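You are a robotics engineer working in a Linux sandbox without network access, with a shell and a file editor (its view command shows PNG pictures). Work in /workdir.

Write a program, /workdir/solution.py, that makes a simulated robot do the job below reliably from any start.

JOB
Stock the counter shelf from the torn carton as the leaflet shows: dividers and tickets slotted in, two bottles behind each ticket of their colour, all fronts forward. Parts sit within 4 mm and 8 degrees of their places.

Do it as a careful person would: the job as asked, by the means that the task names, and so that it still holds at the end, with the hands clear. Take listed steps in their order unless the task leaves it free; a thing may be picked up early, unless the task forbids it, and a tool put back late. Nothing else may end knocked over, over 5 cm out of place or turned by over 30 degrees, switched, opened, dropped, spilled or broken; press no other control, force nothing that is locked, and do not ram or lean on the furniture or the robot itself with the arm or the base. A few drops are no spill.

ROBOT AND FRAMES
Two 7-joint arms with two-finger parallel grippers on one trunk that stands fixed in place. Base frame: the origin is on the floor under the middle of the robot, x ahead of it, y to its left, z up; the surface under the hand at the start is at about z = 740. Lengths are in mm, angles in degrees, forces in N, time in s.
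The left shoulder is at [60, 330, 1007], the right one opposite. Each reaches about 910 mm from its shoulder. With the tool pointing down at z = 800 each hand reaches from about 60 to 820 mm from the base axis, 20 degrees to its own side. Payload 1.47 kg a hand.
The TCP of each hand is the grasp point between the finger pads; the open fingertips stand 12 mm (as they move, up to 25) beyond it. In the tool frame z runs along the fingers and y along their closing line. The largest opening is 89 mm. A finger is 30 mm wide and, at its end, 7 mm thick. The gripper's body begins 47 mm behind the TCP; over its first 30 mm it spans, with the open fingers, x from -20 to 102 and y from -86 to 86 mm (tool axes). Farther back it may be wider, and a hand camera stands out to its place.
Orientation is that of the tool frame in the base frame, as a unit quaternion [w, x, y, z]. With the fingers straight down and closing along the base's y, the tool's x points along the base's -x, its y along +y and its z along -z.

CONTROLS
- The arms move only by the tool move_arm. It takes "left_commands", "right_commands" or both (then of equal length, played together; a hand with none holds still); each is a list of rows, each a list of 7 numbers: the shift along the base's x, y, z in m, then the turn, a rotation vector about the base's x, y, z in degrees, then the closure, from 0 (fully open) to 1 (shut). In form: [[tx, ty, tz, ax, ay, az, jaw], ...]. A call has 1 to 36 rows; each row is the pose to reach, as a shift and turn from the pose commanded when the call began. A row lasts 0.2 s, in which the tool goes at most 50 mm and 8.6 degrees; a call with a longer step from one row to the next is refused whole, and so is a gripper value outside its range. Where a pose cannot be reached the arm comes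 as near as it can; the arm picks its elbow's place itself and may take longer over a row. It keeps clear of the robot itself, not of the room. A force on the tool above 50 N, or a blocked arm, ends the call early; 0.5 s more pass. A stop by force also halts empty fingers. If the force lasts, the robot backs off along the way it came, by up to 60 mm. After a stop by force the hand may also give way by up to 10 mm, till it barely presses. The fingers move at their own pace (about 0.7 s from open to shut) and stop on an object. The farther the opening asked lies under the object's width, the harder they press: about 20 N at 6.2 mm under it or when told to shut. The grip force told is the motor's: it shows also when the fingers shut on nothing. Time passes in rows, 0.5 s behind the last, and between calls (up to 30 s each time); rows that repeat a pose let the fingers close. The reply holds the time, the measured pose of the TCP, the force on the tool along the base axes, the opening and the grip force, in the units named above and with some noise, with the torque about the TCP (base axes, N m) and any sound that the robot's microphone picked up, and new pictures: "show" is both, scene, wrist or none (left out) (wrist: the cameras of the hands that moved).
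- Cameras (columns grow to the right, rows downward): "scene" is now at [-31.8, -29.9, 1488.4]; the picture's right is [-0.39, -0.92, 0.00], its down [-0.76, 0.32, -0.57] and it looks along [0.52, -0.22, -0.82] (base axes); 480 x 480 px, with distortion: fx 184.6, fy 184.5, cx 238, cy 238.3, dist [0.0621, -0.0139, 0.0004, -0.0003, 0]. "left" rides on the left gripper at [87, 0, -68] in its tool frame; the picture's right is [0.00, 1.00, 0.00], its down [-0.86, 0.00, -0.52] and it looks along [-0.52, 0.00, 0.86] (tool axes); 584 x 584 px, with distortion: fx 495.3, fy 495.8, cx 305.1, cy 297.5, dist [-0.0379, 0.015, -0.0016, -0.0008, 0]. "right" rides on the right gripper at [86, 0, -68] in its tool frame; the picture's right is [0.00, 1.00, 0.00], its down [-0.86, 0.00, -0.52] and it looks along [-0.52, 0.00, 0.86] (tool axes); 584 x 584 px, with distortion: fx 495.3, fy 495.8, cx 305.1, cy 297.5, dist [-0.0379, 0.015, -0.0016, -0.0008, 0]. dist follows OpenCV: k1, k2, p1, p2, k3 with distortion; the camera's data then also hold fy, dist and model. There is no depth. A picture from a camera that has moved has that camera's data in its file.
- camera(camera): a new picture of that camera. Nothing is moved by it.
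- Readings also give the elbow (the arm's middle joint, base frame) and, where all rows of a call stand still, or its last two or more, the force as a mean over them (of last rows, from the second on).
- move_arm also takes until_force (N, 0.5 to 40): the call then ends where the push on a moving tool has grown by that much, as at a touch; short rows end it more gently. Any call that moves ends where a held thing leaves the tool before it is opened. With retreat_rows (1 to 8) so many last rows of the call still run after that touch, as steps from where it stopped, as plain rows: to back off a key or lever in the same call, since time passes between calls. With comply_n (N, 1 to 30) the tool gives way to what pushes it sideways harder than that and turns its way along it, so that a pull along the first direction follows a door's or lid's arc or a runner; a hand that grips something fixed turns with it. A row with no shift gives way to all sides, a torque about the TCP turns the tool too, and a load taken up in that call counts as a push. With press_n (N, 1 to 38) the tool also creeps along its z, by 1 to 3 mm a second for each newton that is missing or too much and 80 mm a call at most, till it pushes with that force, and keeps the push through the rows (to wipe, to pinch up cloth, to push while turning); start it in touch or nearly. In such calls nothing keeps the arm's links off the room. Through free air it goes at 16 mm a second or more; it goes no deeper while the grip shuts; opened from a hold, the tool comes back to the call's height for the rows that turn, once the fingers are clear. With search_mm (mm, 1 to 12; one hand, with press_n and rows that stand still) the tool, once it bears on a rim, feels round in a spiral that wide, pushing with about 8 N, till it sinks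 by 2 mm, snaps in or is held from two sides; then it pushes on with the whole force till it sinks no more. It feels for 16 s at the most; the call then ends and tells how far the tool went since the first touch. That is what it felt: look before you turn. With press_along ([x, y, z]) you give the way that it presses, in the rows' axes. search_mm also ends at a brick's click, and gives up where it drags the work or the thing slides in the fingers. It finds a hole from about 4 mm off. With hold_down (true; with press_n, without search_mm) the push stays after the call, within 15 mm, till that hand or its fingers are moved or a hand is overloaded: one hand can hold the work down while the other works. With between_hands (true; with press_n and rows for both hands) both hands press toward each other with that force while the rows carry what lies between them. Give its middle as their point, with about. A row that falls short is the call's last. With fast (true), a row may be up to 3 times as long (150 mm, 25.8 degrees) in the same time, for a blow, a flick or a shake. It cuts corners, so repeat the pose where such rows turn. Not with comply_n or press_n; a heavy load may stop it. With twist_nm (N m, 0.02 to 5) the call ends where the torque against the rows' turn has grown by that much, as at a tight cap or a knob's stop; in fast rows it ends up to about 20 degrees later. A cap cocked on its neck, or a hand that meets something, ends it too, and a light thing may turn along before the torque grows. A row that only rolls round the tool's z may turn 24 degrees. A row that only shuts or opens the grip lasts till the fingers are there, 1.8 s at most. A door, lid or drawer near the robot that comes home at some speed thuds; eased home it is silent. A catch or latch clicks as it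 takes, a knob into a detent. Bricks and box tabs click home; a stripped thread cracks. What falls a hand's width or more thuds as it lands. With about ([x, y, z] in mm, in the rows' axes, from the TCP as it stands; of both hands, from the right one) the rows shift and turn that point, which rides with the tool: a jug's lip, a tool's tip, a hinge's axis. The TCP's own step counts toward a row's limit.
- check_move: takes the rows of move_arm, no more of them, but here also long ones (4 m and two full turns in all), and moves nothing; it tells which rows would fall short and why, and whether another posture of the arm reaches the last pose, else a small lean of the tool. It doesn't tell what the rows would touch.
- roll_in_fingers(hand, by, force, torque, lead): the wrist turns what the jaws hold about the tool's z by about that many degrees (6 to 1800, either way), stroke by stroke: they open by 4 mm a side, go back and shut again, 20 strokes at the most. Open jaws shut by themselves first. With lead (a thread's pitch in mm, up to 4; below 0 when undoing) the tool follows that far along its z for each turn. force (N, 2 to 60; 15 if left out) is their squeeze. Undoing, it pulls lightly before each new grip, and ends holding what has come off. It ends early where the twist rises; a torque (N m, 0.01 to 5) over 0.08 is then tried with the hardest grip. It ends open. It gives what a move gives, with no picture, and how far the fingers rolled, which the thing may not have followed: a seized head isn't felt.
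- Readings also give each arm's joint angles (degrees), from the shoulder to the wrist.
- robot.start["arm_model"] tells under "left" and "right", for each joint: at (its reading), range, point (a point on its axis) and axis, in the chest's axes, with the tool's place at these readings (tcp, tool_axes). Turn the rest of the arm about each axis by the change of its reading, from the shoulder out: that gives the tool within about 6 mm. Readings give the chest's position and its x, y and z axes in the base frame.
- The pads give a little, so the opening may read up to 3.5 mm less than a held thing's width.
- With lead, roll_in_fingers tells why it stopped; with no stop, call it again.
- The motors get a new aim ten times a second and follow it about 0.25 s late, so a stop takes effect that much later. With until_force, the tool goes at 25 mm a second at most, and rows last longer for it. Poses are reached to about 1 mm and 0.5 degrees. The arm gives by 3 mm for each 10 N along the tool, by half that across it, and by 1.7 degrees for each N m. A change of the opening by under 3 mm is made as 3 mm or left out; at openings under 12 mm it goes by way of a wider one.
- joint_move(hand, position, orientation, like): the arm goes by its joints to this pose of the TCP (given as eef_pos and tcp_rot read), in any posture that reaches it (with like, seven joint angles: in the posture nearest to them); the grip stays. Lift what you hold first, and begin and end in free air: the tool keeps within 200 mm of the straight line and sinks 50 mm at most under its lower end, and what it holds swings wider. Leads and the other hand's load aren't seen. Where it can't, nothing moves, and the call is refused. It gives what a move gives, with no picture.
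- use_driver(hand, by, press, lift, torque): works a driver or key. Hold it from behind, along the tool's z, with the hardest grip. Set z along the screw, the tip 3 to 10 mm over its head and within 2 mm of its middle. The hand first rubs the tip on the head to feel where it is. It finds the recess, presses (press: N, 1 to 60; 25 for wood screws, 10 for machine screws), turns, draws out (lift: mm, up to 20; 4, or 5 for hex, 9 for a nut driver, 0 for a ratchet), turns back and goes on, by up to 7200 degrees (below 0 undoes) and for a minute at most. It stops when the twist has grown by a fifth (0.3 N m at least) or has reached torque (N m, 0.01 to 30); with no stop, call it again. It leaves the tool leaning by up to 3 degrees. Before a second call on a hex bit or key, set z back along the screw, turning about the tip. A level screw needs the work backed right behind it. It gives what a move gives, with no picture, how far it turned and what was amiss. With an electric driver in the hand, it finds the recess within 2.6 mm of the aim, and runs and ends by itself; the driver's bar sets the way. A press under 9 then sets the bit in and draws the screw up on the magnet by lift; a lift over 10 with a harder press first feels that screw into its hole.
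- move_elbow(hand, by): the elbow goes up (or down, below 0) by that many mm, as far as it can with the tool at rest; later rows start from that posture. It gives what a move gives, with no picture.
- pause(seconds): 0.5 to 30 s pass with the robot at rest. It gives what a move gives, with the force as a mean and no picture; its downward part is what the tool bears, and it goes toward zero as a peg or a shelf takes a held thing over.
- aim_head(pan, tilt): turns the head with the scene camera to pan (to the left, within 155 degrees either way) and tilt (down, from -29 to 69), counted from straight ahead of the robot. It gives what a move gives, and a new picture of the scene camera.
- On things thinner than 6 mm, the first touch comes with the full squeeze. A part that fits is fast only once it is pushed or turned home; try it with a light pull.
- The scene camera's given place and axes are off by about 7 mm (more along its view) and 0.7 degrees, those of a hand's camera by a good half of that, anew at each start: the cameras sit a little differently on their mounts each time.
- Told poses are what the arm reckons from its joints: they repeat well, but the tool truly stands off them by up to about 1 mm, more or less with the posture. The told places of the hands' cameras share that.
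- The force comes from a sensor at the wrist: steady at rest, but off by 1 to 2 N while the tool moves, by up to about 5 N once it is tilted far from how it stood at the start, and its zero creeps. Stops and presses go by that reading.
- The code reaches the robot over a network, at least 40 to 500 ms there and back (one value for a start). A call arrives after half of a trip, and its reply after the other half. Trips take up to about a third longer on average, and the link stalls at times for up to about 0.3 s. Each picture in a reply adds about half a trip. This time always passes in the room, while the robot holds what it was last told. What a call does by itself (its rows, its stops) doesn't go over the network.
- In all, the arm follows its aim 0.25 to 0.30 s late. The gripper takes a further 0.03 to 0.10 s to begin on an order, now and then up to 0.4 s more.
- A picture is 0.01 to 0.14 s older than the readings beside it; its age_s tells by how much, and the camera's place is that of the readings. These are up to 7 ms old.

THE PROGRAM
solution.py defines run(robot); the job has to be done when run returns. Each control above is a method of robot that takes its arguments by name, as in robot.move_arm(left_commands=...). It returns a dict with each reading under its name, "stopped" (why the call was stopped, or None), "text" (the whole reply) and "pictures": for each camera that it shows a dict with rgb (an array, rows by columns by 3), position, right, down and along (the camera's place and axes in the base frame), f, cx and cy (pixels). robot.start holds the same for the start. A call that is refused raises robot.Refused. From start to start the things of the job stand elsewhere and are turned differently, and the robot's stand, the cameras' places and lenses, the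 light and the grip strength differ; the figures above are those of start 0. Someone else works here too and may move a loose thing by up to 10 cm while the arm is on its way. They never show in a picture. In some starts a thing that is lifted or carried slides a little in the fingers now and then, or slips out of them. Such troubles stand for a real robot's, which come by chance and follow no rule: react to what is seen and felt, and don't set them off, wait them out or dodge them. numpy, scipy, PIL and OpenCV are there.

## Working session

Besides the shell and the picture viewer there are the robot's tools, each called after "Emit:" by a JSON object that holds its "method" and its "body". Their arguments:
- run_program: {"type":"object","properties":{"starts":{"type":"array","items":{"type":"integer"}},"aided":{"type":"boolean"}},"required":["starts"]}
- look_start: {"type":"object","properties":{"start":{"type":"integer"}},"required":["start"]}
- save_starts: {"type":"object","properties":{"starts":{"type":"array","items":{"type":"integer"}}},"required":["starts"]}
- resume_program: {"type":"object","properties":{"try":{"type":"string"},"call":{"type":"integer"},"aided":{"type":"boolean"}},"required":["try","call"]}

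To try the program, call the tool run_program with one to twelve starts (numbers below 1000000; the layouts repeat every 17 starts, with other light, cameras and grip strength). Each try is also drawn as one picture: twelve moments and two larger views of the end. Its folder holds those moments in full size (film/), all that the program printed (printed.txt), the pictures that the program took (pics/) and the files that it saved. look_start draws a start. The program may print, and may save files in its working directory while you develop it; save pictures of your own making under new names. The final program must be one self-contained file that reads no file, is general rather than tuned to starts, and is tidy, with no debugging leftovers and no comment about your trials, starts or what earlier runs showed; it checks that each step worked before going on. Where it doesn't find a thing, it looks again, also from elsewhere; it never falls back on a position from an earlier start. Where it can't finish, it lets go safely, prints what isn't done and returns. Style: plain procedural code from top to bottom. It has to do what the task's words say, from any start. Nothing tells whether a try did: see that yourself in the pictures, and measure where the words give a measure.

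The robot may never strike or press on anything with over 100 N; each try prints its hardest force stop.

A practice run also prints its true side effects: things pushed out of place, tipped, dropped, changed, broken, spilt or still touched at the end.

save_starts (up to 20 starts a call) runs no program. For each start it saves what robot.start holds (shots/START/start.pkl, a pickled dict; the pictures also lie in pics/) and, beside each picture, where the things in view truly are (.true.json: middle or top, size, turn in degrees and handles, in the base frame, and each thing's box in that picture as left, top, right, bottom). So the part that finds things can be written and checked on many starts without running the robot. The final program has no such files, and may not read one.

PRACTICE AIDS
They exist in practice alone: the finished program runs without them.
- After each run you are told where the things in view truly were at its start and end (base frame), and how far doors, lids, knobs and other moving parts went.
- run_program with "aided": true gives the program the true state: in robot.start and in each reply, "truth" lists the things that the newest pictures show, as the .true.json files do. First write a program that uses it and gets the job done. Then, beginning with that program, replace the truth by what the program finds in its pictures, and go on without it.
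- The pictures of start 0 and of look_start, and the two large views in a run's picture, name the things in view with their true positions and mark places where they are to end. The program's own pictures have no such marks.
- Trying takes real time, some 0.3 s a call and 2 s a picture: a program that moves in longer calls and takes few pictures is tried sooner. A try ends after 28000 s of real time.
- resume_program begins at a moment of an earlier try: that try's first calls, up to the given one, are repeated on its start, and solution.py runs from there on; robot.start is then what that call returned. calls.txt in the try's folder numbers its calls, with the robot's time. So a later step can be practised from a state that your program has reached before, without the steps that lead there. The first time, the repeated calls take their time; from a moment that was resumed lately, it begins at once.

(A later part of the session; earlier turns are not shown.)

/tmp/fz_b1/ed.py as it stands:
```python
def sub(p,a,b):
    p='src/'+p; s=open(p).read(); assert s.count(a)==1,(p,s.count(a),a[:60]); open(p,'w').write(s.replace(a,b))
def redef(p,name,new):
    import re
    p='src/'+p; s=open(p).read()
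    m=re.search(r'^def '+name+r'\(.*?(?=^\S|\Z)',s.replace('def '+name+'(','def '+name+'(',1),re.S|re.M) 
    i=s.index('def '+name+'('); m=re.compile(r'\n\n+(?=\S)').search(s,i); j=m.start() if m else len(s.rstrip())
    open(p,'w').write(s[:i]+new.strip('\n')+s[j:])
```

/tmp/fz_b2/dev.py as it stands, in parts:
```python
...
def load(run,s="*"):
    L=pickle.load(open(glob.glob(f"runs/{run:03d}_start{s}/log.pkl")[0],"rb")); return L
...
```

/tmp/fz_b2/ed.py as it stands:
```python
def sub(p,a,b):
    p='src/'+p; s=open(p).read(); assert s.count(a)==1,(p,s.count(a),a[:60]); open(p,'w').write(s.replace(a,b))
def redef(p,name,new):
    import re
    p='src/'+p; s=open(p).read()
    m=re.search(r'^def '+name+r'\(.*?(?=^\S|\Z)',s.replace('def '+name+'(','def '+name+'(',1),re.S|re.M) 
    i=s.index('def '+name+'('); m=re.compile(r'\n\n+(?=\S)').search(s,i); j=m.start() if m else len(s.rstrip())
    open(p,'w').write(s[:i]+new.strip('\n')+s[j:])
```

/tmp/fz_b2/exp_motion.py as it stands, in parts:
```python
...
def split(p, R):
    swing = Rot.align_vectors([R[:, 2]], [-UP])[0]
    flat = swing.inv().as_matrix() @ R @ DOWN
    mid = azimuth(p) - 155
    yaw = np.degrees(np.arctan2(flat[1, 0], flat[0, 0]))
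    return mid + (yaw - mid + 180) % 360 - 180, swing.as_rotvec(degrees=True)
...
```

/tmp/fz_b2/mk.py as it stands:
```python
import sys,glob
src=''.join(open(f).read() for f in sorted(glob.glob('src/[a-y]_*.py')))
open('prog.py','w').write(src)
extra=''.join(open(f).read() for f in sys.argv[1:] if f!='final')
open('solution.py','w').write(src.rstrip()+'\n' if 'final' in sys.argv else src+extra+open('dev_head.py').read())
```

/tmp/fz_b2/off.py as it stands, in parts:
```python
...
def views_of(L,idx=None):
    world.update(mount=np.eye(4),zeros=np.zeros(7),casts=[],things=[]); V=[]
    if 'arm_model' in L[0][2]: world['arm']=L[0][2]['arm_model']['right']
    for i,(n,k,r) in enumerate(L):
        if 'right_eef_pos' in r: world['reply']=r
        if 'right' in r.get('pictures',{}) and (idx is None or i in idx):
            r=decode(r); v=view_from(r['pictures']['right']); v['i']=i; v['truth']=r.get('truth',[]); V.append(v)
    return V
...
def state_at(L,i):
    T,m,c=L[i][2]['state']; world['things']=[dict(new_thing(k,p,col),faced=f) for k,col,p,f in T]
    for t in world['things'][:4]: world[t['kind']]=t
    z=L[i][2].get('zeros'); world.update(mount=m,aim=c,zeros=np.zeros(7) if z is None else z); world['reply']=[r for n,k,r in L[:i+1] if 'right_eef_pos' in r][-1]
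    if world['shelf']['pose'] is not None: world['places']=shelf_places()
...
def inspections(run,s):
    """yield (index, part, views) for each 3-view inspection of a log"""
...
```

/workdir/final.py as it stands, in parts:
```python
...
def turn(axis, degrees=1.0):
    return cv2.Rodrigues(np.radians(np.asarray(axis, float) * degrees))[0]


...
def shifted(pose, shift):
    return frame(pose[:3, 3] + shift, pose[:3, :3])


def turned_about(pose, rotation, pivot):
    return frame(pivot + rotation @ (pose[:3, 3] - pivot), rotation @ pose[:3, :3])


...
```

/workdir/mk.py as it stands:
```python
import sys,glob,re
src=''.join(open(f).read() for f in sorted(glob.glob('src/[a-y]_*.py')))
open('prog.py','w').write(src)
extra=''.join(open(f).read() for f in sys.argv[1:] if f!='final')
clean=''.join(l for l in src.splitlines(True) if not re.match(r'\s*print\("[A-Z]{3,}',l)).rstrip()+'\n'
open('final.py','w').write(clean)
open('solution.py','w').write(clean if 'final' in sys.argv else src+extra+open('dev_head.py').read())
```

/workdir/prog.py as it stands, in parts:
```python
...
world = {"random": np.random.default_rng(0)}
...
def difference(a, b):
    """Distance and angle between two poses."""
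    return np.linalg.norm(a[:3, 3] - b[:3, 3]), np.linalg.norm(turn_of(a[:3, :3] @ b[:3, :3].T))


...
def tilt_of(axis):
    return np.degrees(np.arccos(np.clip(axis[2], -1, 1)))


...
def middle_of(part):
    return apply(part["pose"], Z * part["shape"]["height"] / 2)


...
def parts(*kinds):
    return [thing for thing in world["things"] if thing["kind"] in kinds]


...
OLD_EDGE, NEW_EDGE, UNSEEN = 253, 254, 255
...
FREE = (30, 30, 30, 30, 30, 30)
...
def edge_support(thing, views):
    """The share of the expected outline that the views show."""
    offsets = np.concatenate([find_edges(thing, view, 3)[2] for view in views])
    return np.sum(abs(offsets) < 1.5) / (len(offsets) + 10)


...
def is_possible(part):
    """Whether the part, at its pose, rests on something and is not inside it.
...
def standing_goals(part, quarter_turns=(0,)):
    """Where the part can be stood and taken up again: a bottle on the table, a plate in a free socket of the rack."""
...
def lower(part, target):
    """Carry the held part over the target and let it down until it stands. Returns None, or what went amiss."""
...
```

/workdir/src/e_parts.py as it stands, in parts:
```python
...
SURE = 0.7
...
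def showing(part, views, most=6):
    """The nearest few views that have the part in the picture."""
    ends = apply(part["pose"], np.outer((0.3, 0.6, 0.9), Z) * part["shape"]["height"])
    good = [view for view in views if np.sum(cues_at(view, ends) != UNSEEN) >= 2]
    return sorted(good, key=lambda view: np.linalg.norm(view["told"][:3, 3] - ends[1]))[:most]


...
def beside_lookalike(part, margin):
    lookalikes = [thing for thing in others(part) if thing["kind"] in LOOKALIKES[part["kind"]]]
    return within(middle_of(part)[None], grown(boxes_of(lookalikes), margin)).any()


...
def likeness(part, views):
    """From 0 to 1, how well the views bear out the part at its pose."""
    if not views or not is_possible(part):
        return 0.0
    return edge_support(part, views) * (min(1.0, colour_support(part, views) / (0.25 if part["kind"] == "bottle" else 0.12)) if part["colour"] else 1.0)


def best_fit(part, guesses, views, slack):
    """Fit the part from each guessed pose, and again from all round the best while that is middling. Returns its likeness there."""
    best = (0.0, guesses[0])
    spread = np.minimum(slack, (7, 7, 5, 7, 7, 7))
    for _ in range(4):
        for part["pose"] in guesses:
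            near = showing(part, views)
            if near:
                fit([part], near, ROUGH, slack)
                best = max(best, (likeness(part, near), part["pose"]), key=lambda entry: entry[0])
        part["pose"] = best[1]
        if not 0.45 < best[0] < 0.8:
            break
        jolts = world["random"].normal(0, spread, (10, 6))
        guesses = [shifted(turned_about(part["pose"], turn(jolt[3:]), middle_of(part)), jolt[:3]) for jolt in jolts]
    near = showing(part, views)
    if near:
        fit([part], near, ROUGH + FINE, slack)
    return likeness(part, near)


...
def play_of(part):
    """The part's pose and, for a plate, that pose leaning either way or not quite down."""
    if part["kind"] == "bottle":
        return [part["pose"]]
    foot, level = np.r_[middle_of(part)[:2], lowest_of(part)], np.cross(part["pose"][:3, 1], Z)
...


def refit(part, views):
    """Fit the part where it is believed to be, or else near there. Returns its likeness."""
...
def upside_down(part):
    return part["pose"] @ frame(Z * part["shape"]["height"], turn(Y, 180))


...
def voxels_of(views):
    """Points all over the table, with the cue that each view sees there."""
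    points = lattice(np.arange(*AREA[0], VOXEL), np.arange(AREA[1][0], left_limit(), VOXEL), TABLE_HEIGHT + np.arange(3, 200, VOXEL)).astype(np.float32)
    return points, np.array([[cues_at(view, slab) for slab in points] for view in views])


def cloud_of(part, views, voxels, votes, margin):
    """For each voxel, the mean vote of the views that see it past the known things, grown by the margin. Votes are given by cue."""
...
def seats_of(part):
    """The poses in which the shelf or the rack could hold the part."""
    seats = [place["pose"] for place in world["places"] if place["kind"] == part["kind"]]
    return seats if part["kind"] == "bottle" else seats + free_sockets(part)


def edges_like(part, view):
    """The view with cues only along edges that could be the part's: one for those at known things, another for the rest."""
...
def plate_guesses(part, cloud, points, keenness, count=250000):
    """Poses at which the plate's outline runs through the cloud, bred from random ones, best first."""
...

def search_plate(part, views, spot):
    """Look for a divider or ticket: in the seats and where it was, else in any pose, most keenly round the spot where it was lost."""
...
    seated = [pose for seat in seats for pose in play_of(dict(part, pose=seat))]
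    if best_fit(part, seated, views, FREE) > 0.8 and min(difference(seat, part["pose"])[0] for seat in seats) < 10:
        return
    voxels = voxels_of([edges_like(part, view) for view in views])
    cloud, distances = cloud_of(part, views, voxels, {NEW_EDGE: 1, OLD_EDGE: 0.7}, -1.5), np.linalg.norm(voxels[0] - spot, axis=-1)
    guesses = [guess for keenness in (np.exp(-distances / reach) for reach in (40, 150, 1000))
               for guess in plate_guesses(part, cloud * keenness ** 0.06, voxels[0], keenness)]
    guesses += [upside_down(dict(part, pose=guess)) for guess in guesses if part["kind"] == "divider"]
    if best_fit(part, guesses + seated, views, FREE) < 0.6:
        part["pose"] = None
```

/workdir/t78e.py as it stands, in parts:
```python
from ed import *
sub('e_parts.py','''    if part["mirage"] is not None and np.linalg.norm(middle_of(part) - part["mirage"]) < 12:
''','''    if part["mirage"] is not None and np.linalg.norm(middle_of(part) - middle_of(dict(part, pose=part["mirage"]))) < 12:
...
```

```bash
cd /workdir && python3 - <<'EOF'
from ed import *
redef('e_parts.py','search_plate','''def search_plate(part, views, spot):
    """Look for a divider or ticket: in the seats and where it was, else in any pose, most keenly round the spot where it was lost.

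    The edges and shadows of a lookalike can feign a plate, so a good fit away from those comes first.
    """
    seats = [seat for seat in seats_of(part) + [part["last_pose"], part["let_go"]] if seat is not None]
    seats += [pose for _, pose in standing_goals(part, (1,)) if part["kind"] == "divider"]
    seated = [pose for seat in seats for pose in play_of(dict(part, pose=seat))]
    in_seat = best_fit(part, seated, views, FREE) > 0.8 and min(difference(seat, part["pose"])[0] for seat in seats) < 10
    if in_seat and not beside_lookalike(part, 16):
        return
    voxels = voxels_of([edges_like(part, view) for view in views])
    cloud, distances = cloud_of(part, views, voxels, {NEW_EDGE: 1, OLD_EDGE: 0.7}, -1.5), np.linalg.norm(voxels[0] - spot, axis=-1)
    guesses = [guess for keenness in (np.exp(-distances / reach) for reach in (40, 150, 1000))
               for guess in plate_guesses(part, cloud * keenness ** 0.06, voxels[0], keenness)]
    guesses += [upside_down(dict(part, pose=guess)) for guess in guesses if part["kind"] == "divider"] + seated
    apart = [guess for guess in guesses if not beside_lookalike(dict(part, pose=guess), 16)]
    if apart and best_fit(part, apart, views, FREE) > 0.78:
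        return
    if best_fit(part, [guess for guess in guesses if beside_lookalike(dict(part, pose=guess), 16)] + [part["pose"]], views, FREE) < 0.6:
        part["pose"] = None
''')
EOF
python3 mk.py; cat > t86.py <<'EOF'
from off import *
import sys
cases=[(40,171,455,(641,-234)),(40,171,552,(641,-234)),(40,171,980,(641,-254)),(40,171,115,(450,-100)),(36,144,155,(508,-185)),(38,156,133,(480,0)),(39,164,596,(616,-22)),(39,167,408,(453,-292)),(38,157,525,(489,-303)),(37,154,135,(585,108))]
key=None
for run,s,call,spot in cases[int(sys.argv[1])::2]:
    if key!=(run,s): L=load(run,s); key=(run,s)
    txt=open(f'runs/{run:03d}_start{s}/printed.txt').read().splitlines(); last=0; S=[]
    for l in txt:
        if l.startswith('  #'): last=int(l.split()[0][1:])
        if l.startswith('STOCK'): S.append((last,l))
    call,line=min(S,key=lambda e:abs(e[0]-call))
    cams=[i for i,(k,_,r) in enumerate(L) if k=='camera' and i<=call+1][-19:]
    V=views_of(L,cams); state_at(L,cams[-5]); p=[b for b in parts('divider','ticket') if b['pose'] is None]
    if not p: print(call,'none missing'); continue
    p=p[0]
    t=time.time(); search_plate(p,V,np.r_[spot,770]); print(s,call,line[6:70],'->',None if p['pose'] is None else (middle_of(p).round(),round(tilt_of(p['pose'][:3,2])),round(float(likeness(p,showing(p,V))),2)),round(time.time()-t),flush=True)
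EOF
(timeout 280 python3 t86.py 0 & timeout 280 python3 t86.py 1; wait)
```

```text
171 455 [('divider', None, ([641.0, -234.0, 764.0], 20))] -> (array([ 641., -251.,  765.]), 20, 0.82) 34
171 547 [('divider', None, ([641.0, -243.0, 765.0], 20))] -> None 34
171 113 [('divider', None, ([641.0, -295.0, 811.0], 164))] -> (array([427., -86., 745.]), 90, 0.92) 28
171 979 [('divider', None, ([641.0, -254.0, 768.0], 21))] -> (array([ 640., -230.,  768.]), 21, 0.83) 32
156 132 [('divider', None, ([470.0, 13.0, 765.0], 52))] -> (array([470.,  13., 765.]), 52, 0.93) 33
144 154 [('divider', None, ([615.0, -184.0, 798.0], 5))] -> (array([ 478., -105.,  745.]), 90, 0.95) 33
167 409 [('ticket', 'black', None)] -> (array([ 451., -245.,  742.]), 90, 0.74) 23
154 135 [('divider', None, ([585.0, 109.0, 777.0], 0))] -> (array([585., 109., 777.]), 0, 0.97) 3
164 597 [('ticket', 'black', ([614.0, -18.0, 761.0], 90))] -> None 23
157 518 [('ticket', 'black', ([489.0, -303.0, 771.0], 6))] -> (array([ 478., -484.,  763.]), 10, 0.78) 18
```

```bash
cd /workdir && cat > t87.py <<'EOF'
from off import *
import sys
def rep(p,V,name):
    near=showing(p,V); print(name,middle_of(p).round(),round(tilt_of(p['pose'][:3,2])),p['pose'][:3,1].round(2),'like',round(likeness(p,near),2),'edge',[round(float(edge_support(p,[v])),2) for v in near],is_possible(p),flush=True)
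def stock(L,call):
    cams=[i for i,(k,_,r) in enumerate(L) if k=='camera' and i<=call+1][-19:]
    V=views_of(L,cams); state_at(L,cams[-5]); return V,[b for b in parts('divider','ticket') if b['pose'] is None][0]
if sys.argv[1]=='0':
    L=load(40,171)
    for call in (455,547,979):
        V,p=stock(L,call)
        seats=[pose for _, pose in standing_goals(p,(1,))]
        seated=[pose for seat in seats for pose in play_of(dict(p,pose=seat))]
        best_fit(p,seated,V,FREE); rep(p,V,f'{call} seated')
else:
    L=load(39,164); V,p=stock(L,597); state_at(L,604); p=[b for b in parts('ticket') if b['colour']=='black'][0]; rep(p,V,'164 true'); print(beside_lookalike(p,16))
    for k in range(2):
        p['pose']=None; search_plate(p,V,np.r_[616,-22,770]); print(None) if p['pose'] is None else rep(p,V,'found')
    L=load(38,157); V,p=stock(L,518); p['pose']=[q['pose'] for q in world['places'] if q['kind']=='ticket' and q['colour']=='black'][0]; rep(p,V,'157 seat'); best_fit(p,play_of(p),V,FREE); rep(p,V,'157 fit')
EOF
(timeout 200 python3 t87.py 0 & timeout 200 python3 t87.py 1; wait)
```

```text
164 true [614. -18. 761.] 90 [0.02 0.01 1.  ] like 0.87 edge [0.58, 0.88, 0.67, 0.0, 0.85, 0.85] True
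455 seated [584.  79. 815.] 90 [ 0.    0.98 -0.2 ] like 0.95 edge [0.81, 0.94, 0.93, 0.93, 0.92] True
547 seated [584.  78. 814.] 90 [ 0.    0.98 -0.2 ] like 0.95 edge [0.81, 0.94, 0.93, 0.93, 0.93] True
979 seated [584.  78. 815.] 90 [ 0.    0.98 -0.2 ] like 0.96 edge [0.86, 0.94, 0.93, 0.93, 0.92] True
False
None
found [614. -18. 762.] 89 [0.02 0.02 1.  ] like 0.89 edge [0.63, 0.88, 0.77, 0.0, 0.81, 0.85] True
157 seat [ 488. -304.  781.] 0 [1. 0. 0.] like 0.74 edge [0.58, 0.78, 0.59, 0.0, 0.56, 0.61] True
157 fit [ 489. -303.  771.] 6 [ 0.99 -0.    0.1 ] like 0.81 edge [0.7, 0.68, 0.57, 0.0, 0.74, 0.0] True
```

```bash
cd /workdir && python3 - <<'EOF'
from ed import *
redef('e_parts.py','search_plate','''def search_plate(part, views, spot):
    """Look for a divider or ticket: in the seats and where it was, else in any pose, most keenly round the spot where it was lost."""
    seats = [seat for seat in seats_of(part) + [part["last_pose"], part["let_go"]] if seat is not None]
    seats += [pose for _, pose in standing_goals(part, (1,)) if part["kind"] == "divider"]
    seated = [pose for seat in seats for pose in play_of(dict(part, pose=seat))]
    if best_fit(part, seated, views, FREE) > 0.8 and min(difference(seat, part["pose"])[0] for seat in seats) < 10 and not beside_lookalike(part, 16):
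        return
    voxels = voxels_of([edges_like(part, view) for view in views])
    cloud, distances = cloud_of(part, views, voxels, {NEW_EDGE: 1, OLD_EDGE: 0.7}, -1.5), np.linalg.norm(voxels[0] - spot, axis=-1)
    guesses = [guess for keenness in (np.exp(-distances / reach) for reach in (40, 150, 1000))
               for guess in plate_guesses(part, cloud * keenness ** 0.06, voxels[0], keenness)]
    guesses += [upside_down(dict(part, pose=guess)) for guess in guesses if part["kind"] == "divider"]
    if best_fit(part, guesses + [part["pose"]], views, FREE) < 0.6:
        part["pose"] = None
''')
sub('e_parts.py','''    """Fit the part from each guessed pose, and again from all round the best while that is middling. Returns its likeness there."""
''','''    """Fit the part from each guessed pose, and again from all round the best while that is middling. Returns its likeness there.

    The edges and shadows of a lookalike can feign the part, so a fit beside one ranks lower.
    """
''')
sub('e_parts.py','''                best = max(best, (likeness(part, near), part["pose"]), key''','''                best = max(best, (likeness(part, near) * (0.86 if beside_lookalike(part, 16) else 1), part["pose"]), key''')
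EOF
python3 mk.py; (timeout 280 python3 t86.py 0 & timeout 280 python3 t86.py 1; wait)
```

```text
171 547 [('divider', None, ([641.0, -243.0, 765.0], 20))] -> (array([584.,  78., 814.]), 90, 0.95) 33
171 455 [('divider', None, ([641.0, -234.0, 764.0], 20))] -> (array([584.,  79., 815.]), 90, 0.95) 33
171 113 [('divider', None, ([641.0, -295.0, 811.0], 164))] -> (array([427., -86., 745.]), 90, 0.92) 30
171 979 [('divider', None, ([641.0, -254.0, 768.0], 21))] -> (array([584.,  78., 815.]), 90, 0.96) 32
156 132 [('divider', None, ([470.0, 13.0, 765.0], 52))] -> (array([470.,  13., 765.]), 52, 0.92) 31
144 154 [('divider', None, ([615.0, -184.0, 798.0], 5))] -> (array([ 478., -105.,  745.]), 90, 0.95) 32
167 409 [('ticket', 'black', None)] -> (array([ 451., -245.,  742.]), 90, 0.74) 22
154 135 [('divider', None, ([585.0, 109.0, 777.0], 0))] -> (array([585., 109., 777.]), 0, 0.97) 3
164 597 [('ticket', 'black', ([614.0, -18.0, 761.0], 90))] -> (array([614., -19., 762.]), 89, 0.9) 23
157 518 [('ticket', 'black', ([489.0, -303.0, 771.0], 6))] -> (array([ 489., -303.,  771.]), 6, 0.81) 19
```

```bash
cd /workdir && python3 - <<'EOF'
from ed import *
sub('e_parts.py','''    return [turned_about(part["pose"], turn(level, lean), foot) for lean in (0, 5, -5, 9, -9, 12, -12)] + [shifted(part["pose"], Z * 5)]''','''    leans = (0, 5, -5, 9, -9) + ((12, -12) if part["kind"] == "divider" else ())
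    return [turned_about(part["pose"], turn(level, lean), foot) for lean in leans] + [shifted(part["pose"], Z * 5)]''')
EOF
python3 mk.py final; cat > t88.py <<'EOF'
from off import *
import sys
for run,s in [(39,164),(38,156),(40,172),(38,157)][int(sys.argv[1])::2]:
    n=0;bad=[]
    for i,p,V in inspections(run,s):
        if p['kind']=='bottle': continue
        P0=p['pose']; ok=is_possible(p); sc=refit(p,V); d=difference(P0,p['pose']); n+=1
        if not ok or sc<SURE or d[0]>2 or d[1]>3: bad.append((i,p['kind'],bool(ok),round(float(sc),2),np.round(d,1).tolist()))
    print(run,s,n,bad,flush=True)
EOF
(timeout 150 python3 t88.py 0 & timeout 150 python3 t88.py 1; wait); python3 -c "import ast;ast.parse(open('solution.py').read())"; grep -n "print(" solution.py; cmp solution.py final.py
```

```text
38 156 17 []
39 164 43 [(127, 'ticket', True, 0.86, [1.9, 4.1]), (288, 'ticket', True, 0.81, [2.9, 9.7]), (730, 'ticket', True, 0.83, [1.2, 5.8])]
38 157 22 [(521, 'ticket', True, 0.78, [2.9, 4.0])]
40 172 20 [(268, 'ticket', True, 0.83, [4.4, 10.2])]
1845:        print("Not done:", place["colour"] or "a", place["kind"], "is not in its place.")
1858:        print("Nothing is done: the shelf, the rack, the carton or the leaflet was not found.")
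```

Emit:
{"method": "run_program", "body": {"starts": [174,175,176,177,178,179]}}

```text
start 174: the program ran to its end; ended at 3966 s after 1329 calls; force stops 1, the hardest at 50 N; side effects: none; picture: runs/041_start174/film.png
truly, at the start (base frame, mm): shelf divider middle [585.0, 200.0, 777.0], turned -90.0 degrees; shelf divider middle [585.0, 158.0, 777.0], turned -90.0 degrees; shelf divider middle [585.0, 116.0, 777.0], turned -90.0 degrees; shelf ticket middle [560.0, 28.0, 769.0], turned -90.0 degrees; travel shampoo middle [411.0, -323.0, 807.0], turned 106.0 degrees; travel shampoo middle [579.0, -476.0, 812.0], turned 91.0 degrees; shelf ticket middle [660.0, 28.0, 769.0], turned -90.0 degrees; travel shampoo middle [523.0, -550.0, 812.0], turned 71.0 degrees; travel shampoo middle [699.0, -212.0, 807.0], turned 85.0 degrees; shelf ticket middle [510.0, 28.0, 769.0], turned -90.0 degrees; travel shampoo middle [884.0, -464.0, 807.0], turned 66.0 degrees; travel shampoo middle [537.0, -740.0, 807.0], turned 11.0 degrees; shelf ticket middle [610.0, 28.0, 769.0], turned -90.0 degrees; travel shampoo middle [320.0, -242.0, 807.0], turned 174.0 degrees; travel shampoo middle [398.0, -167.0, 807.0], turned 70.0 degrees
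truly, at the end (base frame, mm): shelf divider middle [566.0, -270.0, 799.0], turned 90.0 degrees; shelf divider middle [565.0, -199.0, 799.0], turned 90.0 degrees; shelf divider middle [565.0, -130.0, 799.0], turned -90.0 degrees; shelf ticket middle [489.0, -95.0, 781.0], turned -90.0 degrees; travel shampoo middle [588.0, -96.0, 837.0], turned -90.0 degrees; travel shampoo middle [542.0, -95.0, 837.0], turned -90.0 degrees; shelf ticket middle [489.0, -165.0, 781.0], turned -90.0 degrees; travel shampoo middle [543.0, -165.0, 837.0], turned -88.0 degrees; travel shampoo middle [589.0, -165.0, 837.0], turned -91.0 degrees; shelf ticket middle [489.0, -235.0, 781.0], turned -90.0 degrees; travel shampoo middle [588.0, -235.0, 837.0], turned -90.0 degrees; travel shampoo middle [543.0, -236.0, 837.0], turned -89.0 degrees; shelf ticket middle [490.0, -305.0, 781.0], turned -90.0 degrees; travel shampoo middle [544.0, -306.0, 837.0], turned -89.0 degrees; travel shampoo middle [588.0, -304.0, 837.0], turned -90.0 degrees; torn carton middle [601.0, -524.0, 782.0], turned -90.0 degrees

start 175: the program ran to its end; ended at 1406 s after 501 calls; force stops 0; side effects: none; picture: runs/041_start175/film.png
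truly, at the start (base frame, mm): shelf divider middle [585.0, 150.0, 777.0], turned -90.0 degrees; shelf divider middle [585.0, 108.0, 777.0], turned -90.0 degrees; shelf divider middle [585.0, 66.0, 777.0], turned -90.0 degrees; shelf ticket middle [560.0, -22.0, 769.0], turned -90.0 degrees; travel shampoo middle [714.0, -248.0, 807.0], turned 11.0 degrees; travel shampoo middle [323.0, -622.0, 807.0], turned 172.0 degrees; shelf ticket middle [660.0, -22.0, 769.0], turned -90.0 degrees; travel shampoo middle [543.0, -509.0, 812.0], turned 162.0 degrees; travel shampoo middle [383.0, -330.0, 807.0], turned 179.0 degrees; shelf ticket middle [510.0, -22.0, 769.0], turned -90.0 degrees; travel shampoo middle [594.0, -790.0, 807.0], turned -132.0 degrees; travel shampoo middle [689.0, -606.0, 812.0], turned -35.0 degrees; shelf ticket middle [610.0, -22.0, 769.0], turned -90.0 degrees; travel shampoo middle [411.0, -519.0, 807.0], turned -47.0 degrees; travel shampoo middle [405.0, -446.0, 807.0], turned -174.0 degrees
truly, at the end (base frame, mm): shelf divider middle [565.0, -319.0, 799.0], turned -90.0 degrees; shelf divider middle [565.0, -249.0, 799.0], turned -90.0 degrees; shelf divider middle [565.0, -179.0, 799.0], turned -90.0 degrees; shelf ticket middle [490.0, -145.0, 782.0], turned -90.0 degrees; travel shampoo middle [587.0, -144.0, 837.0], turned -89.0 degrees; travel shampoo middle [543.0, -145.0, 837.0], turned -90.0 degrees; shelf ticket middle [489.0, -215.0, 781.0], turned -90.0 degrees; travel shampoo middle [543.0, -215.0, 837.0], turned -91.0 degrees; travel shampoo middle [589.0, -214.0, 837.0], turned -90.0 degrees; shelf ticket middle [490.0, -284.0, 781.0], turned -90.0 degrees; travel shampoo middle [544.0, -284.0, 837.0], turned -91.0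 degrees; travel shampoo middle [588.0, -284.0, 837.0], turned -89.0 degrees; shelf ticket middle [490.0, -354.0, 782.0], turned -90.0 degrees; travel shampoo middle [544.0, -355.0, 837.0], turned -91.0 degrees; travel shampoo middle [589.0, -353.0, 837.0], turned -91.0 degrees; torn carton middle [601.0, -574.0, 782.0], turned -90.0 degrees

start 176: the program ran to its end; ended at 1617 s after 542 calls; force stops 0; side effects: none; picture: runs/041_start176/film.png
truly, at the start (base frame, mm): shelf divider middle [585.0, 150.0, 777.0], turned -90.0 degrees; shelf divider middle [585.0, 108.0, 777.0], turned -90.0 degrees; shelf divider middle [585.0, 66.0, 777.0], turned -90.0 degrees; shelf ticket middle [560.0, -22.0, 769.0], turned -90.0 degrees; travel shampoo middle [412.0, -519.0, 807.0], turned 144.0 degrees; travel shampoo middle [643.0, -684.0, 812.0], turned 20.0 degrees; shelf ticket middle [660.0, -22.0, 769.0], turned -90.0 degrees; travel shampoo middle [536.0, -632.0, 812.0], turned 175.0 degrees; travel shampoo middle [684.0, -205.0, 807.0], turned 1.0 degrees; shelf ticket middle [510.0, -22.0, 769.0], turned -90.0 degrees; travel shampoo middle [487.0, -417.0, 807.0], turned 133.0 degrees; travel shampoo middle [696.0, -493.0, 812.0], turned -38.0 degrees; shelf ticket middle [610.0, -22.0, 769.0], turned -90.0 degrees; travel shampoo middle [415.0, -395.0, 807.0], turned -86.0 degrees; travel shampoo middle [700.0, -365.0, 807.0], turned -77.0 degrees
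truly, at the end (base frame, mm): shelf divider middle [566.0, -320.0, 799.0], turned -90.0 degrees; shelf divider middle [566.0, -250.0, 799.0], turned -90.0 degrees; shelf divider middle [566.0, -180.0, 799.0], turned -90.0 degrees; shelf ticket middle [489.0, -145.0, 781.0], turned -90.0 degrees; travel shampoo middle [588.0, -146.0, 837.0], turned -91.0 degrees; travel shampoo middle [542.0, -144.0, 837.0], turned -90.0 degrees; shelf ticket middle [489.0, -215.0, 781.0], turned -90.0 degrees; travel shampoo middle [543.0, -216.0, 837.0], turned -90.0 degrees; travel shampoo middle [589.0, -215.0, 837.0], turned -90.0 degrees; shelf ticket middle [489.0, -285.0, 781.0], turned -90.0 degrees; travel shampoo middle [590.0, -285.0, 837.0], turned -90.0 degrees; travel shampoo middle [543.0, -285.0, 837.0], turned -92.0 degrees; shelf ticket middle [489.0, -355.0, 781.0], turned -90.0 degrees; travel shampoo middle [543.0, -355.0, 837.0], turned -91.0 degrees; travel shampoo middle [589.0, -356.0, 837.0], turned -91.0 degrees; torn carton middle [609.0, -581.0, 782.0], turned -90.0 degrees

start 177: the program ran to its end; ended at 1800 s after 606 calls; force stops 0; side effects: none; picture: runs/041_start177/film.png
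truly, at the start (base frame, mm): shelf divider middle [635.0, 250.0, 777.0], turned -90.0 degrees; shelf divider middle [635.0, 208.0, 777.0], turned -90.0 degrees; shelf divider middle [635.0, 166.0, 777.0], turned -90.0 degrees; shelf ticket middle [610.0, 78.0, 769.0], turned -90.0 degrees; travel shampoo middle [847.0, -424.0, 807.0], turned -81.0 degrees; travel shampoo middle [620.0, -545.0, 812.0], turned -117.0 degrees; shelf ticket middle [710.0, 78.0, 769.0], turned -90.0 degrees; travel shampoo middle [730.0, -420.0, 812.0], turned 50.0 degrees; travel shampoo middle [802.0, -24.0, 807.0], turned -90.0 degrees; shelf ticket middle [560.0, 78.0, 769.0], turned -90.0 degrees; travel shampoo middle [426.0, -205.0, 807.0], turned 99.0 degrees; travel shampoo middle [508.0, -219.0, 807.0], turned -116.0 degrees; shelf ticket middle [660.0, 78.0, 769.0], turned -90.0 degrees; travel shampoo middle [714.0, -551.0, 812.0], turned 175.0 degrees; travel shampoo middle [728.0, -137.0, 807.0], turned 155.0 degrees
truly, at the end (base frame, mm): shelf divider middle [616.0, -220.0, 799.0], turned -90.0 degrees; shelf divider middle [615.0, -150.0, 799.0], turned -90.0 degrees; shelf divider middle [614.0, -80.0, 799.0], turned -90.0 degrees; shelf ticket middle [539.0, -45.0, 781.0], turned -90.0 degrees; travel shampoo middle [637.0, -45.0, 837.0], turned -89.0 degrees; travel shampoo middle [593.0, -45.0, 837.0], turned -90.0 degrees; shelf ticket middle [539.0, -115.0, 781.0], turned -90.0 degrees; travel shampoo middle [637.0, -115.0, 837.0], turned -88.0 degrees; travel shampoo middle [592.0, -115.0, 837.0], turned -88.0 degrees; shelf ticket middle [539.0, -184.0, 781.0], turned -90.0 degrees; travel shampoo middle [636.0, -183.0, 837.0], turned -90.0 degrees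; travel shampoo middle [593.0, -185.0, 837.0], turned -88.0 degrees; shelf ticket middle [539.0, -255.0, 781.0], turned -90.0 degrees; travel shampoo middle [592.0, -256.0, 837.0], turned -90.0 degrees; travel shampoo middle [637.0, -253.0, 837.0], turned -90.0 degrees; torn carton middle [650.0, -494.0, 782.0], turned -90.0 degrees

start 178: the program ran to its end; ended at 1411 s after 481 calls; force stops 0; side effects: none; picture: runs/041_start178/film.png
truly, at the start (base frame, mm): shelf divider middle [635.0, 150.0, 777.0], turned -90.0 degrees; shelf divider middle [635.0, 108.0, 777.0], turned -90.0 degrees; shelf divider middle [635.0, 66.0, 777.0], turned -90.0 degrees; shelf ticket middle [610.0, -22.0, 769.0], turned -90.0 degrees; travel shampoo middle [505.0, -276.0, 807.0], turned 32.0 degrees; travel shampoo middle [733.0, -649.0, 812.0], turned -150.0 degrees; shelf ticket middle [710.0, -22.0, 769.0], turned -90.0 degrees; travel shampoo middle [676.0, -499.0, 812.0], turned -23.0 degrees; travel shampoo middle [836.0, -529.0, 807.0], turned -145.0 degrees; shelf ticket middle [560.0, -22.0, 769.0], turned -90.0 degrees; travel shampoo middle [492.0, -395.0, 807.0], turned -92.0 degrees; travel shampoo middle [568.0, -650.0, 812.0], turned -77.0 degrees; shelf ticket middle [660.0, -22.0, 769.0], turned -90.0 degrees; travel shampoo middle [610.0, -778.0, 807.0], turned -128.0 degrees; travel shampoo middle [568.0, -533.0, 812.0], turned -160.0 degrees
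truly, at the end (base frame, mm): shelf divider middle [615.0, -320.0, 799.0], turned -90.0 degrees; shelf divider middle [616.0, -250.0, 799.0], turned -90.0 degrees; shelf divider middle [615.0, -180.0, 799.0], turned -90.0 degrees; shelf ticket middle [539.0, -145.0, 781.0], turned -90.0 degrees; travel shampoo middle [638.0, -144.0, 837.0], turned -90.0 degrees; travel shampoo middle [593.0, -145.0, 837.0], turned -89.0 degrees; shelf ticket middle [539.0, -215.0, 781.0], turned -90.0 degrees; travel shampoo middle [638.0, -213.0, 837.0], turned -90.0 degrees; travel shampoo middle [593.0, -215.0, 837.0], turned -93.0 degrees; shelf ticket middle [539.0, -285.0, 781.0], turned -91.0 degrees; travel shampoo middle [639.0, -285.0, 837.0], turned -88.0 degrees; travel shampoo middle [593.0, -286.0, 837.0], turned -90.0 degrees; shelf ticket middle [539.0, -356.0, 781.0], turned -90.0 degrees; travel shampoo middle [594.0, -355.0, 837.0], turned -90.0 degrees; travel shampoo middle [639.0, -355.0, 837.0], turned -91.0 degrees; torn carton middle [651.0, -574.0, 782.0], turned -90.0 degrees

start 179: the program ran to its end; ended at 2026 s after 697 calls; force stops 0; side effects: none; picture: runs/041_start179/film.png
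truly, at the start (base frame, mm): shelf divider middle [635.0, 150.0, 777.0], turned -90.0 degrees; shelf divider middle [635.0, 108.0, 777.0], turned -90.0 degrees; shelf divider middle [635.0, 66.0, 777.0], turned -90.0 degrees; shelf ticket middle [610.0, -22.0, 769.0], turned -90.0 degrees; travel shampoo middle [566.0, -779.0, 807.0], turned -114.0 degrees; travel shampoo middle [667.0, -675.0, 812.0], turned -61.0 degrees; shelf ticket middle [710.0, -22.0, 769.0], turned -90.0 degrees; travel shampoo middle [746.0, -273.0, 807.0], turned 30.0 degrees; travel shampoo middle [520.0, -405.0, 807.0], turned 144.0 degrees; shelf ticket middle [560.0, -22.0, 769.0], turned -90.0 degrees; travel shampoo middle [789.0, -512.0, 807.0], turned 109.0 degrees; travel shampoo middle [889.0, -594.0, 807.0], turned -160.0 degrees; shelf ticket middle [660.0, -22.0, 769.0], turned -90.0 degrees; travel shampoo middle [711.0, -506.0, 812.0], turned -92.0 degrees; travel shampoo middle [418.0, -526.0, 807.0], turned -112.0 degrees
truly, at the end (base frame, mm): shelf divider middle [616.0, -320.0, 799.0], turned -90.0 degrees; shelf divider middle [615.0, -250.0, 799.0], turned -90.0 degrees; shelf divider middle [616.0, -180.0, 799.0], turned -90.0 degrees; shelf ticket middle [539.0, -145.0, 781.0], turned -90.0 degrees; travel shampoo middle [593.0, -144.0, 837.0], turned -91.0 degrees; travel shampoo middle [638.0, -145.0, 837.0], turned -86.0 degrees; shelf ticket middle [539.0, -215.0, 781.0], turned -90.0 degrees; travel shampoo middle [637.0, -217.0, 837.0], turned -89.0 degrees; travel shampoo middle [593.0, -215.0, 837.0], turned -90.0 degrees; shelf ticket middle [540.0, -284.0, 782.0], turned -90.0 degrees; travel shampoo middle [637.0, -285.0, 837.0], turned -90.0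 degrees; travel shampoo middle [593.0, -284.0, 837.0], turned -91.0 degrees; shelf ticket middle [539.0, -355.0, 781.0], turned -90.0 degrees; travel shampoo middle [638.0, -354.0, 837.0], turned -91.0 degrees; travel shampoo middle [593.0, -355.0, 837.0], turned -91.0 degrees
```

```bash
cd /workdir; ls runs/041_start174 runs/041_start174/film | head -30; cat runs/041_start17*/printed.txt | head; head -c 600 runs/041_start174/calls.txt; echo; grep -n -i "limit\|left the tool\|blocked" runs/041_start174/calls.txt | cut -c1-220 | head -30; for s in 175 176 177 178 179; do echo $s $(grep -c -i "left the tool" runs/041_start$s/calls.txt); done; ls runs/041_start174/pics | tail -4
```

```text
runs/041_start174:
calls.txt
film
film.png
pics
printed.txt
solution.py

runs/041_start174/film:
00_0s.png
01_54s.png
02_186s.png
03_296s.png
04_500s.png
05_1026s.png
06_1270s.png
07_1760s.png
08_2174s.png
09_2671s.png
10_3661s.png
11_3966s.png
1 2.5 s move_arm
2 5.0 s move_arm
3 5.2 s camera
4 9.1 s move_arm
5 9.3 s camera
6 12.4 s move_arm
7 12.6 s camera
8 15.9 s move_arm
9 16.1 s camera
10 18.9 s move_arm
11 19.1 s camera
12 22.2 s move_arm
13 22.4 s camera
14 25.7 s move_arm
15 27.9 s joint_move
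16 31.1 s move_arm
17 31.3 s camera
18 35.2 s move_arm
19 35.5 s camera
20 39.1 s move_arm
21 39.4 s camera
22 42.6 s move_arm
23 42.9 s camera
24 46.1 s move_arm
25 46.5 s camera
26 50.2 s move_arm
27 50.4 s camera
28 53.5 s move_arm
29 53.7 s camera
30 56.6 s move_arm
31 56.8 s camera
32 59.3 s move_arm
33 59.5 s camera
34 64.3 s move_
175 0
176 0
177 0
178 0
179 0
996_right.json
996_right.png
998_right.json
998_right.png
```

View /workdir/runs/041_start174/film.png

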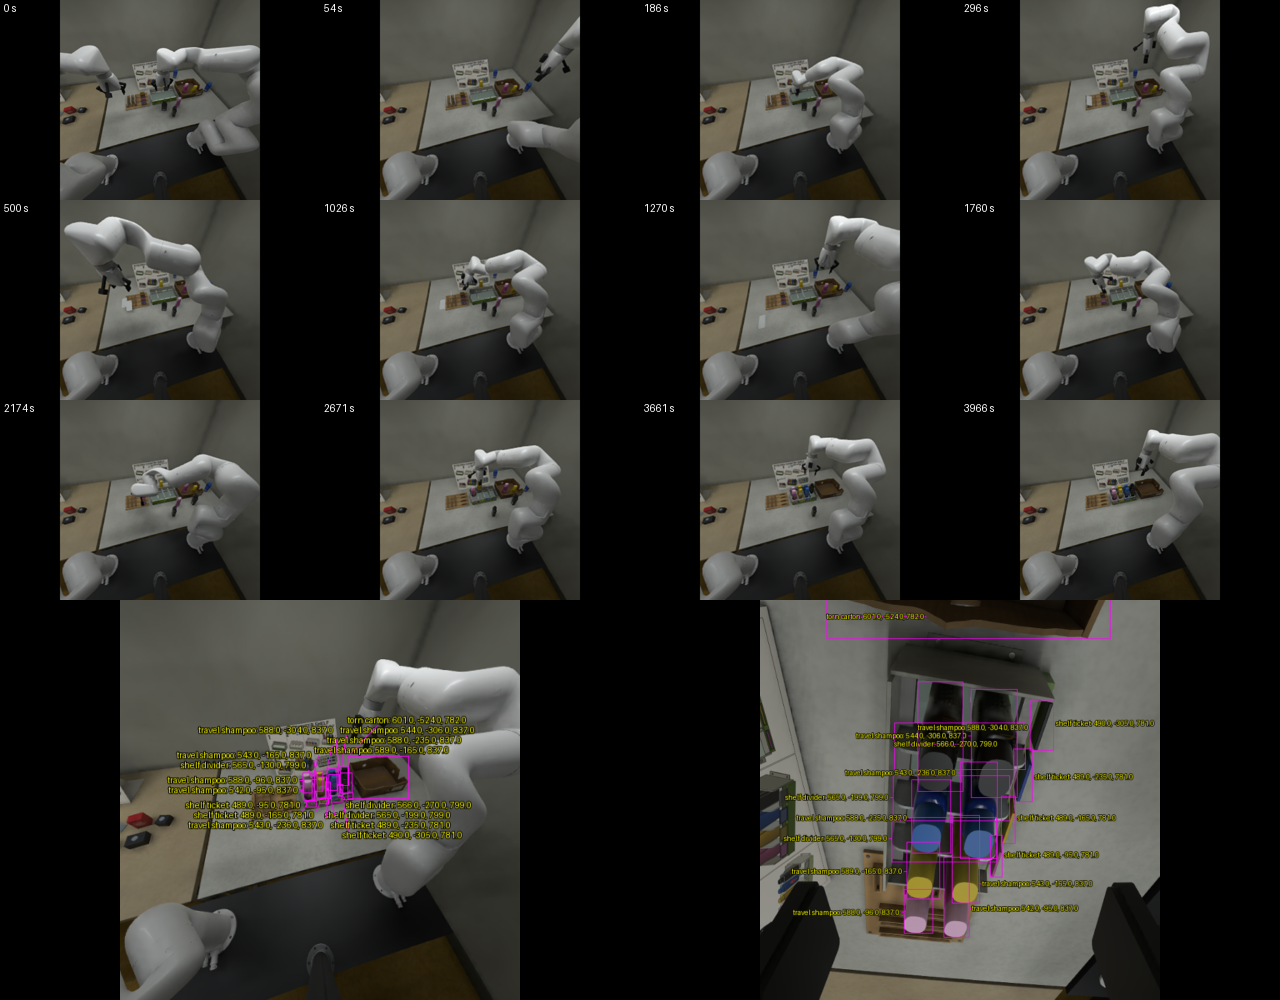

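```bash
cd /workdir && python3 - <<'EOF'
import json,glob,cv2,numpy as np,re
T={int(l.split()[0]):float(l.split()[1]) for l in open('runs/041_start174/calls.txt') if l.split()[0].isdigit()}
C=[]
for f in glob.glob('runs/041_start174/pics/*_right.json'):
    n=int(re.findall(r'(\d+)_right',f)[0]); d=json.load(open(f)); p=np.array(d['position']); a=np.array(d['along'])
    v=np.array([565,-200,800])-p; r=np.linalg.norm(v)
    if 1700<T.get(n,0)<2700 and v@a/r>0.95 and r<450 and abs(v[1]/r)>0.45: C.append((n,f))
C.sort(); print([(n,T[n]) for n,f in C])
C=[C[i] for i in np.linspace(0,len(C)-1,4).astype(int)]
ims=[cv2.imread(f.replace('.json','.png'))[::-1,::-1] for n,f in C]
cv2.imwrite('v/a.png',np.vstack([np.hstack(ims[:2]),np.hstack(ims[2:])]))
EOF
```

```text
[(585, 1734.1), (587, 1759.7), (816, 2508.2), (839, 2582.2), (854, 2631.1)]
```

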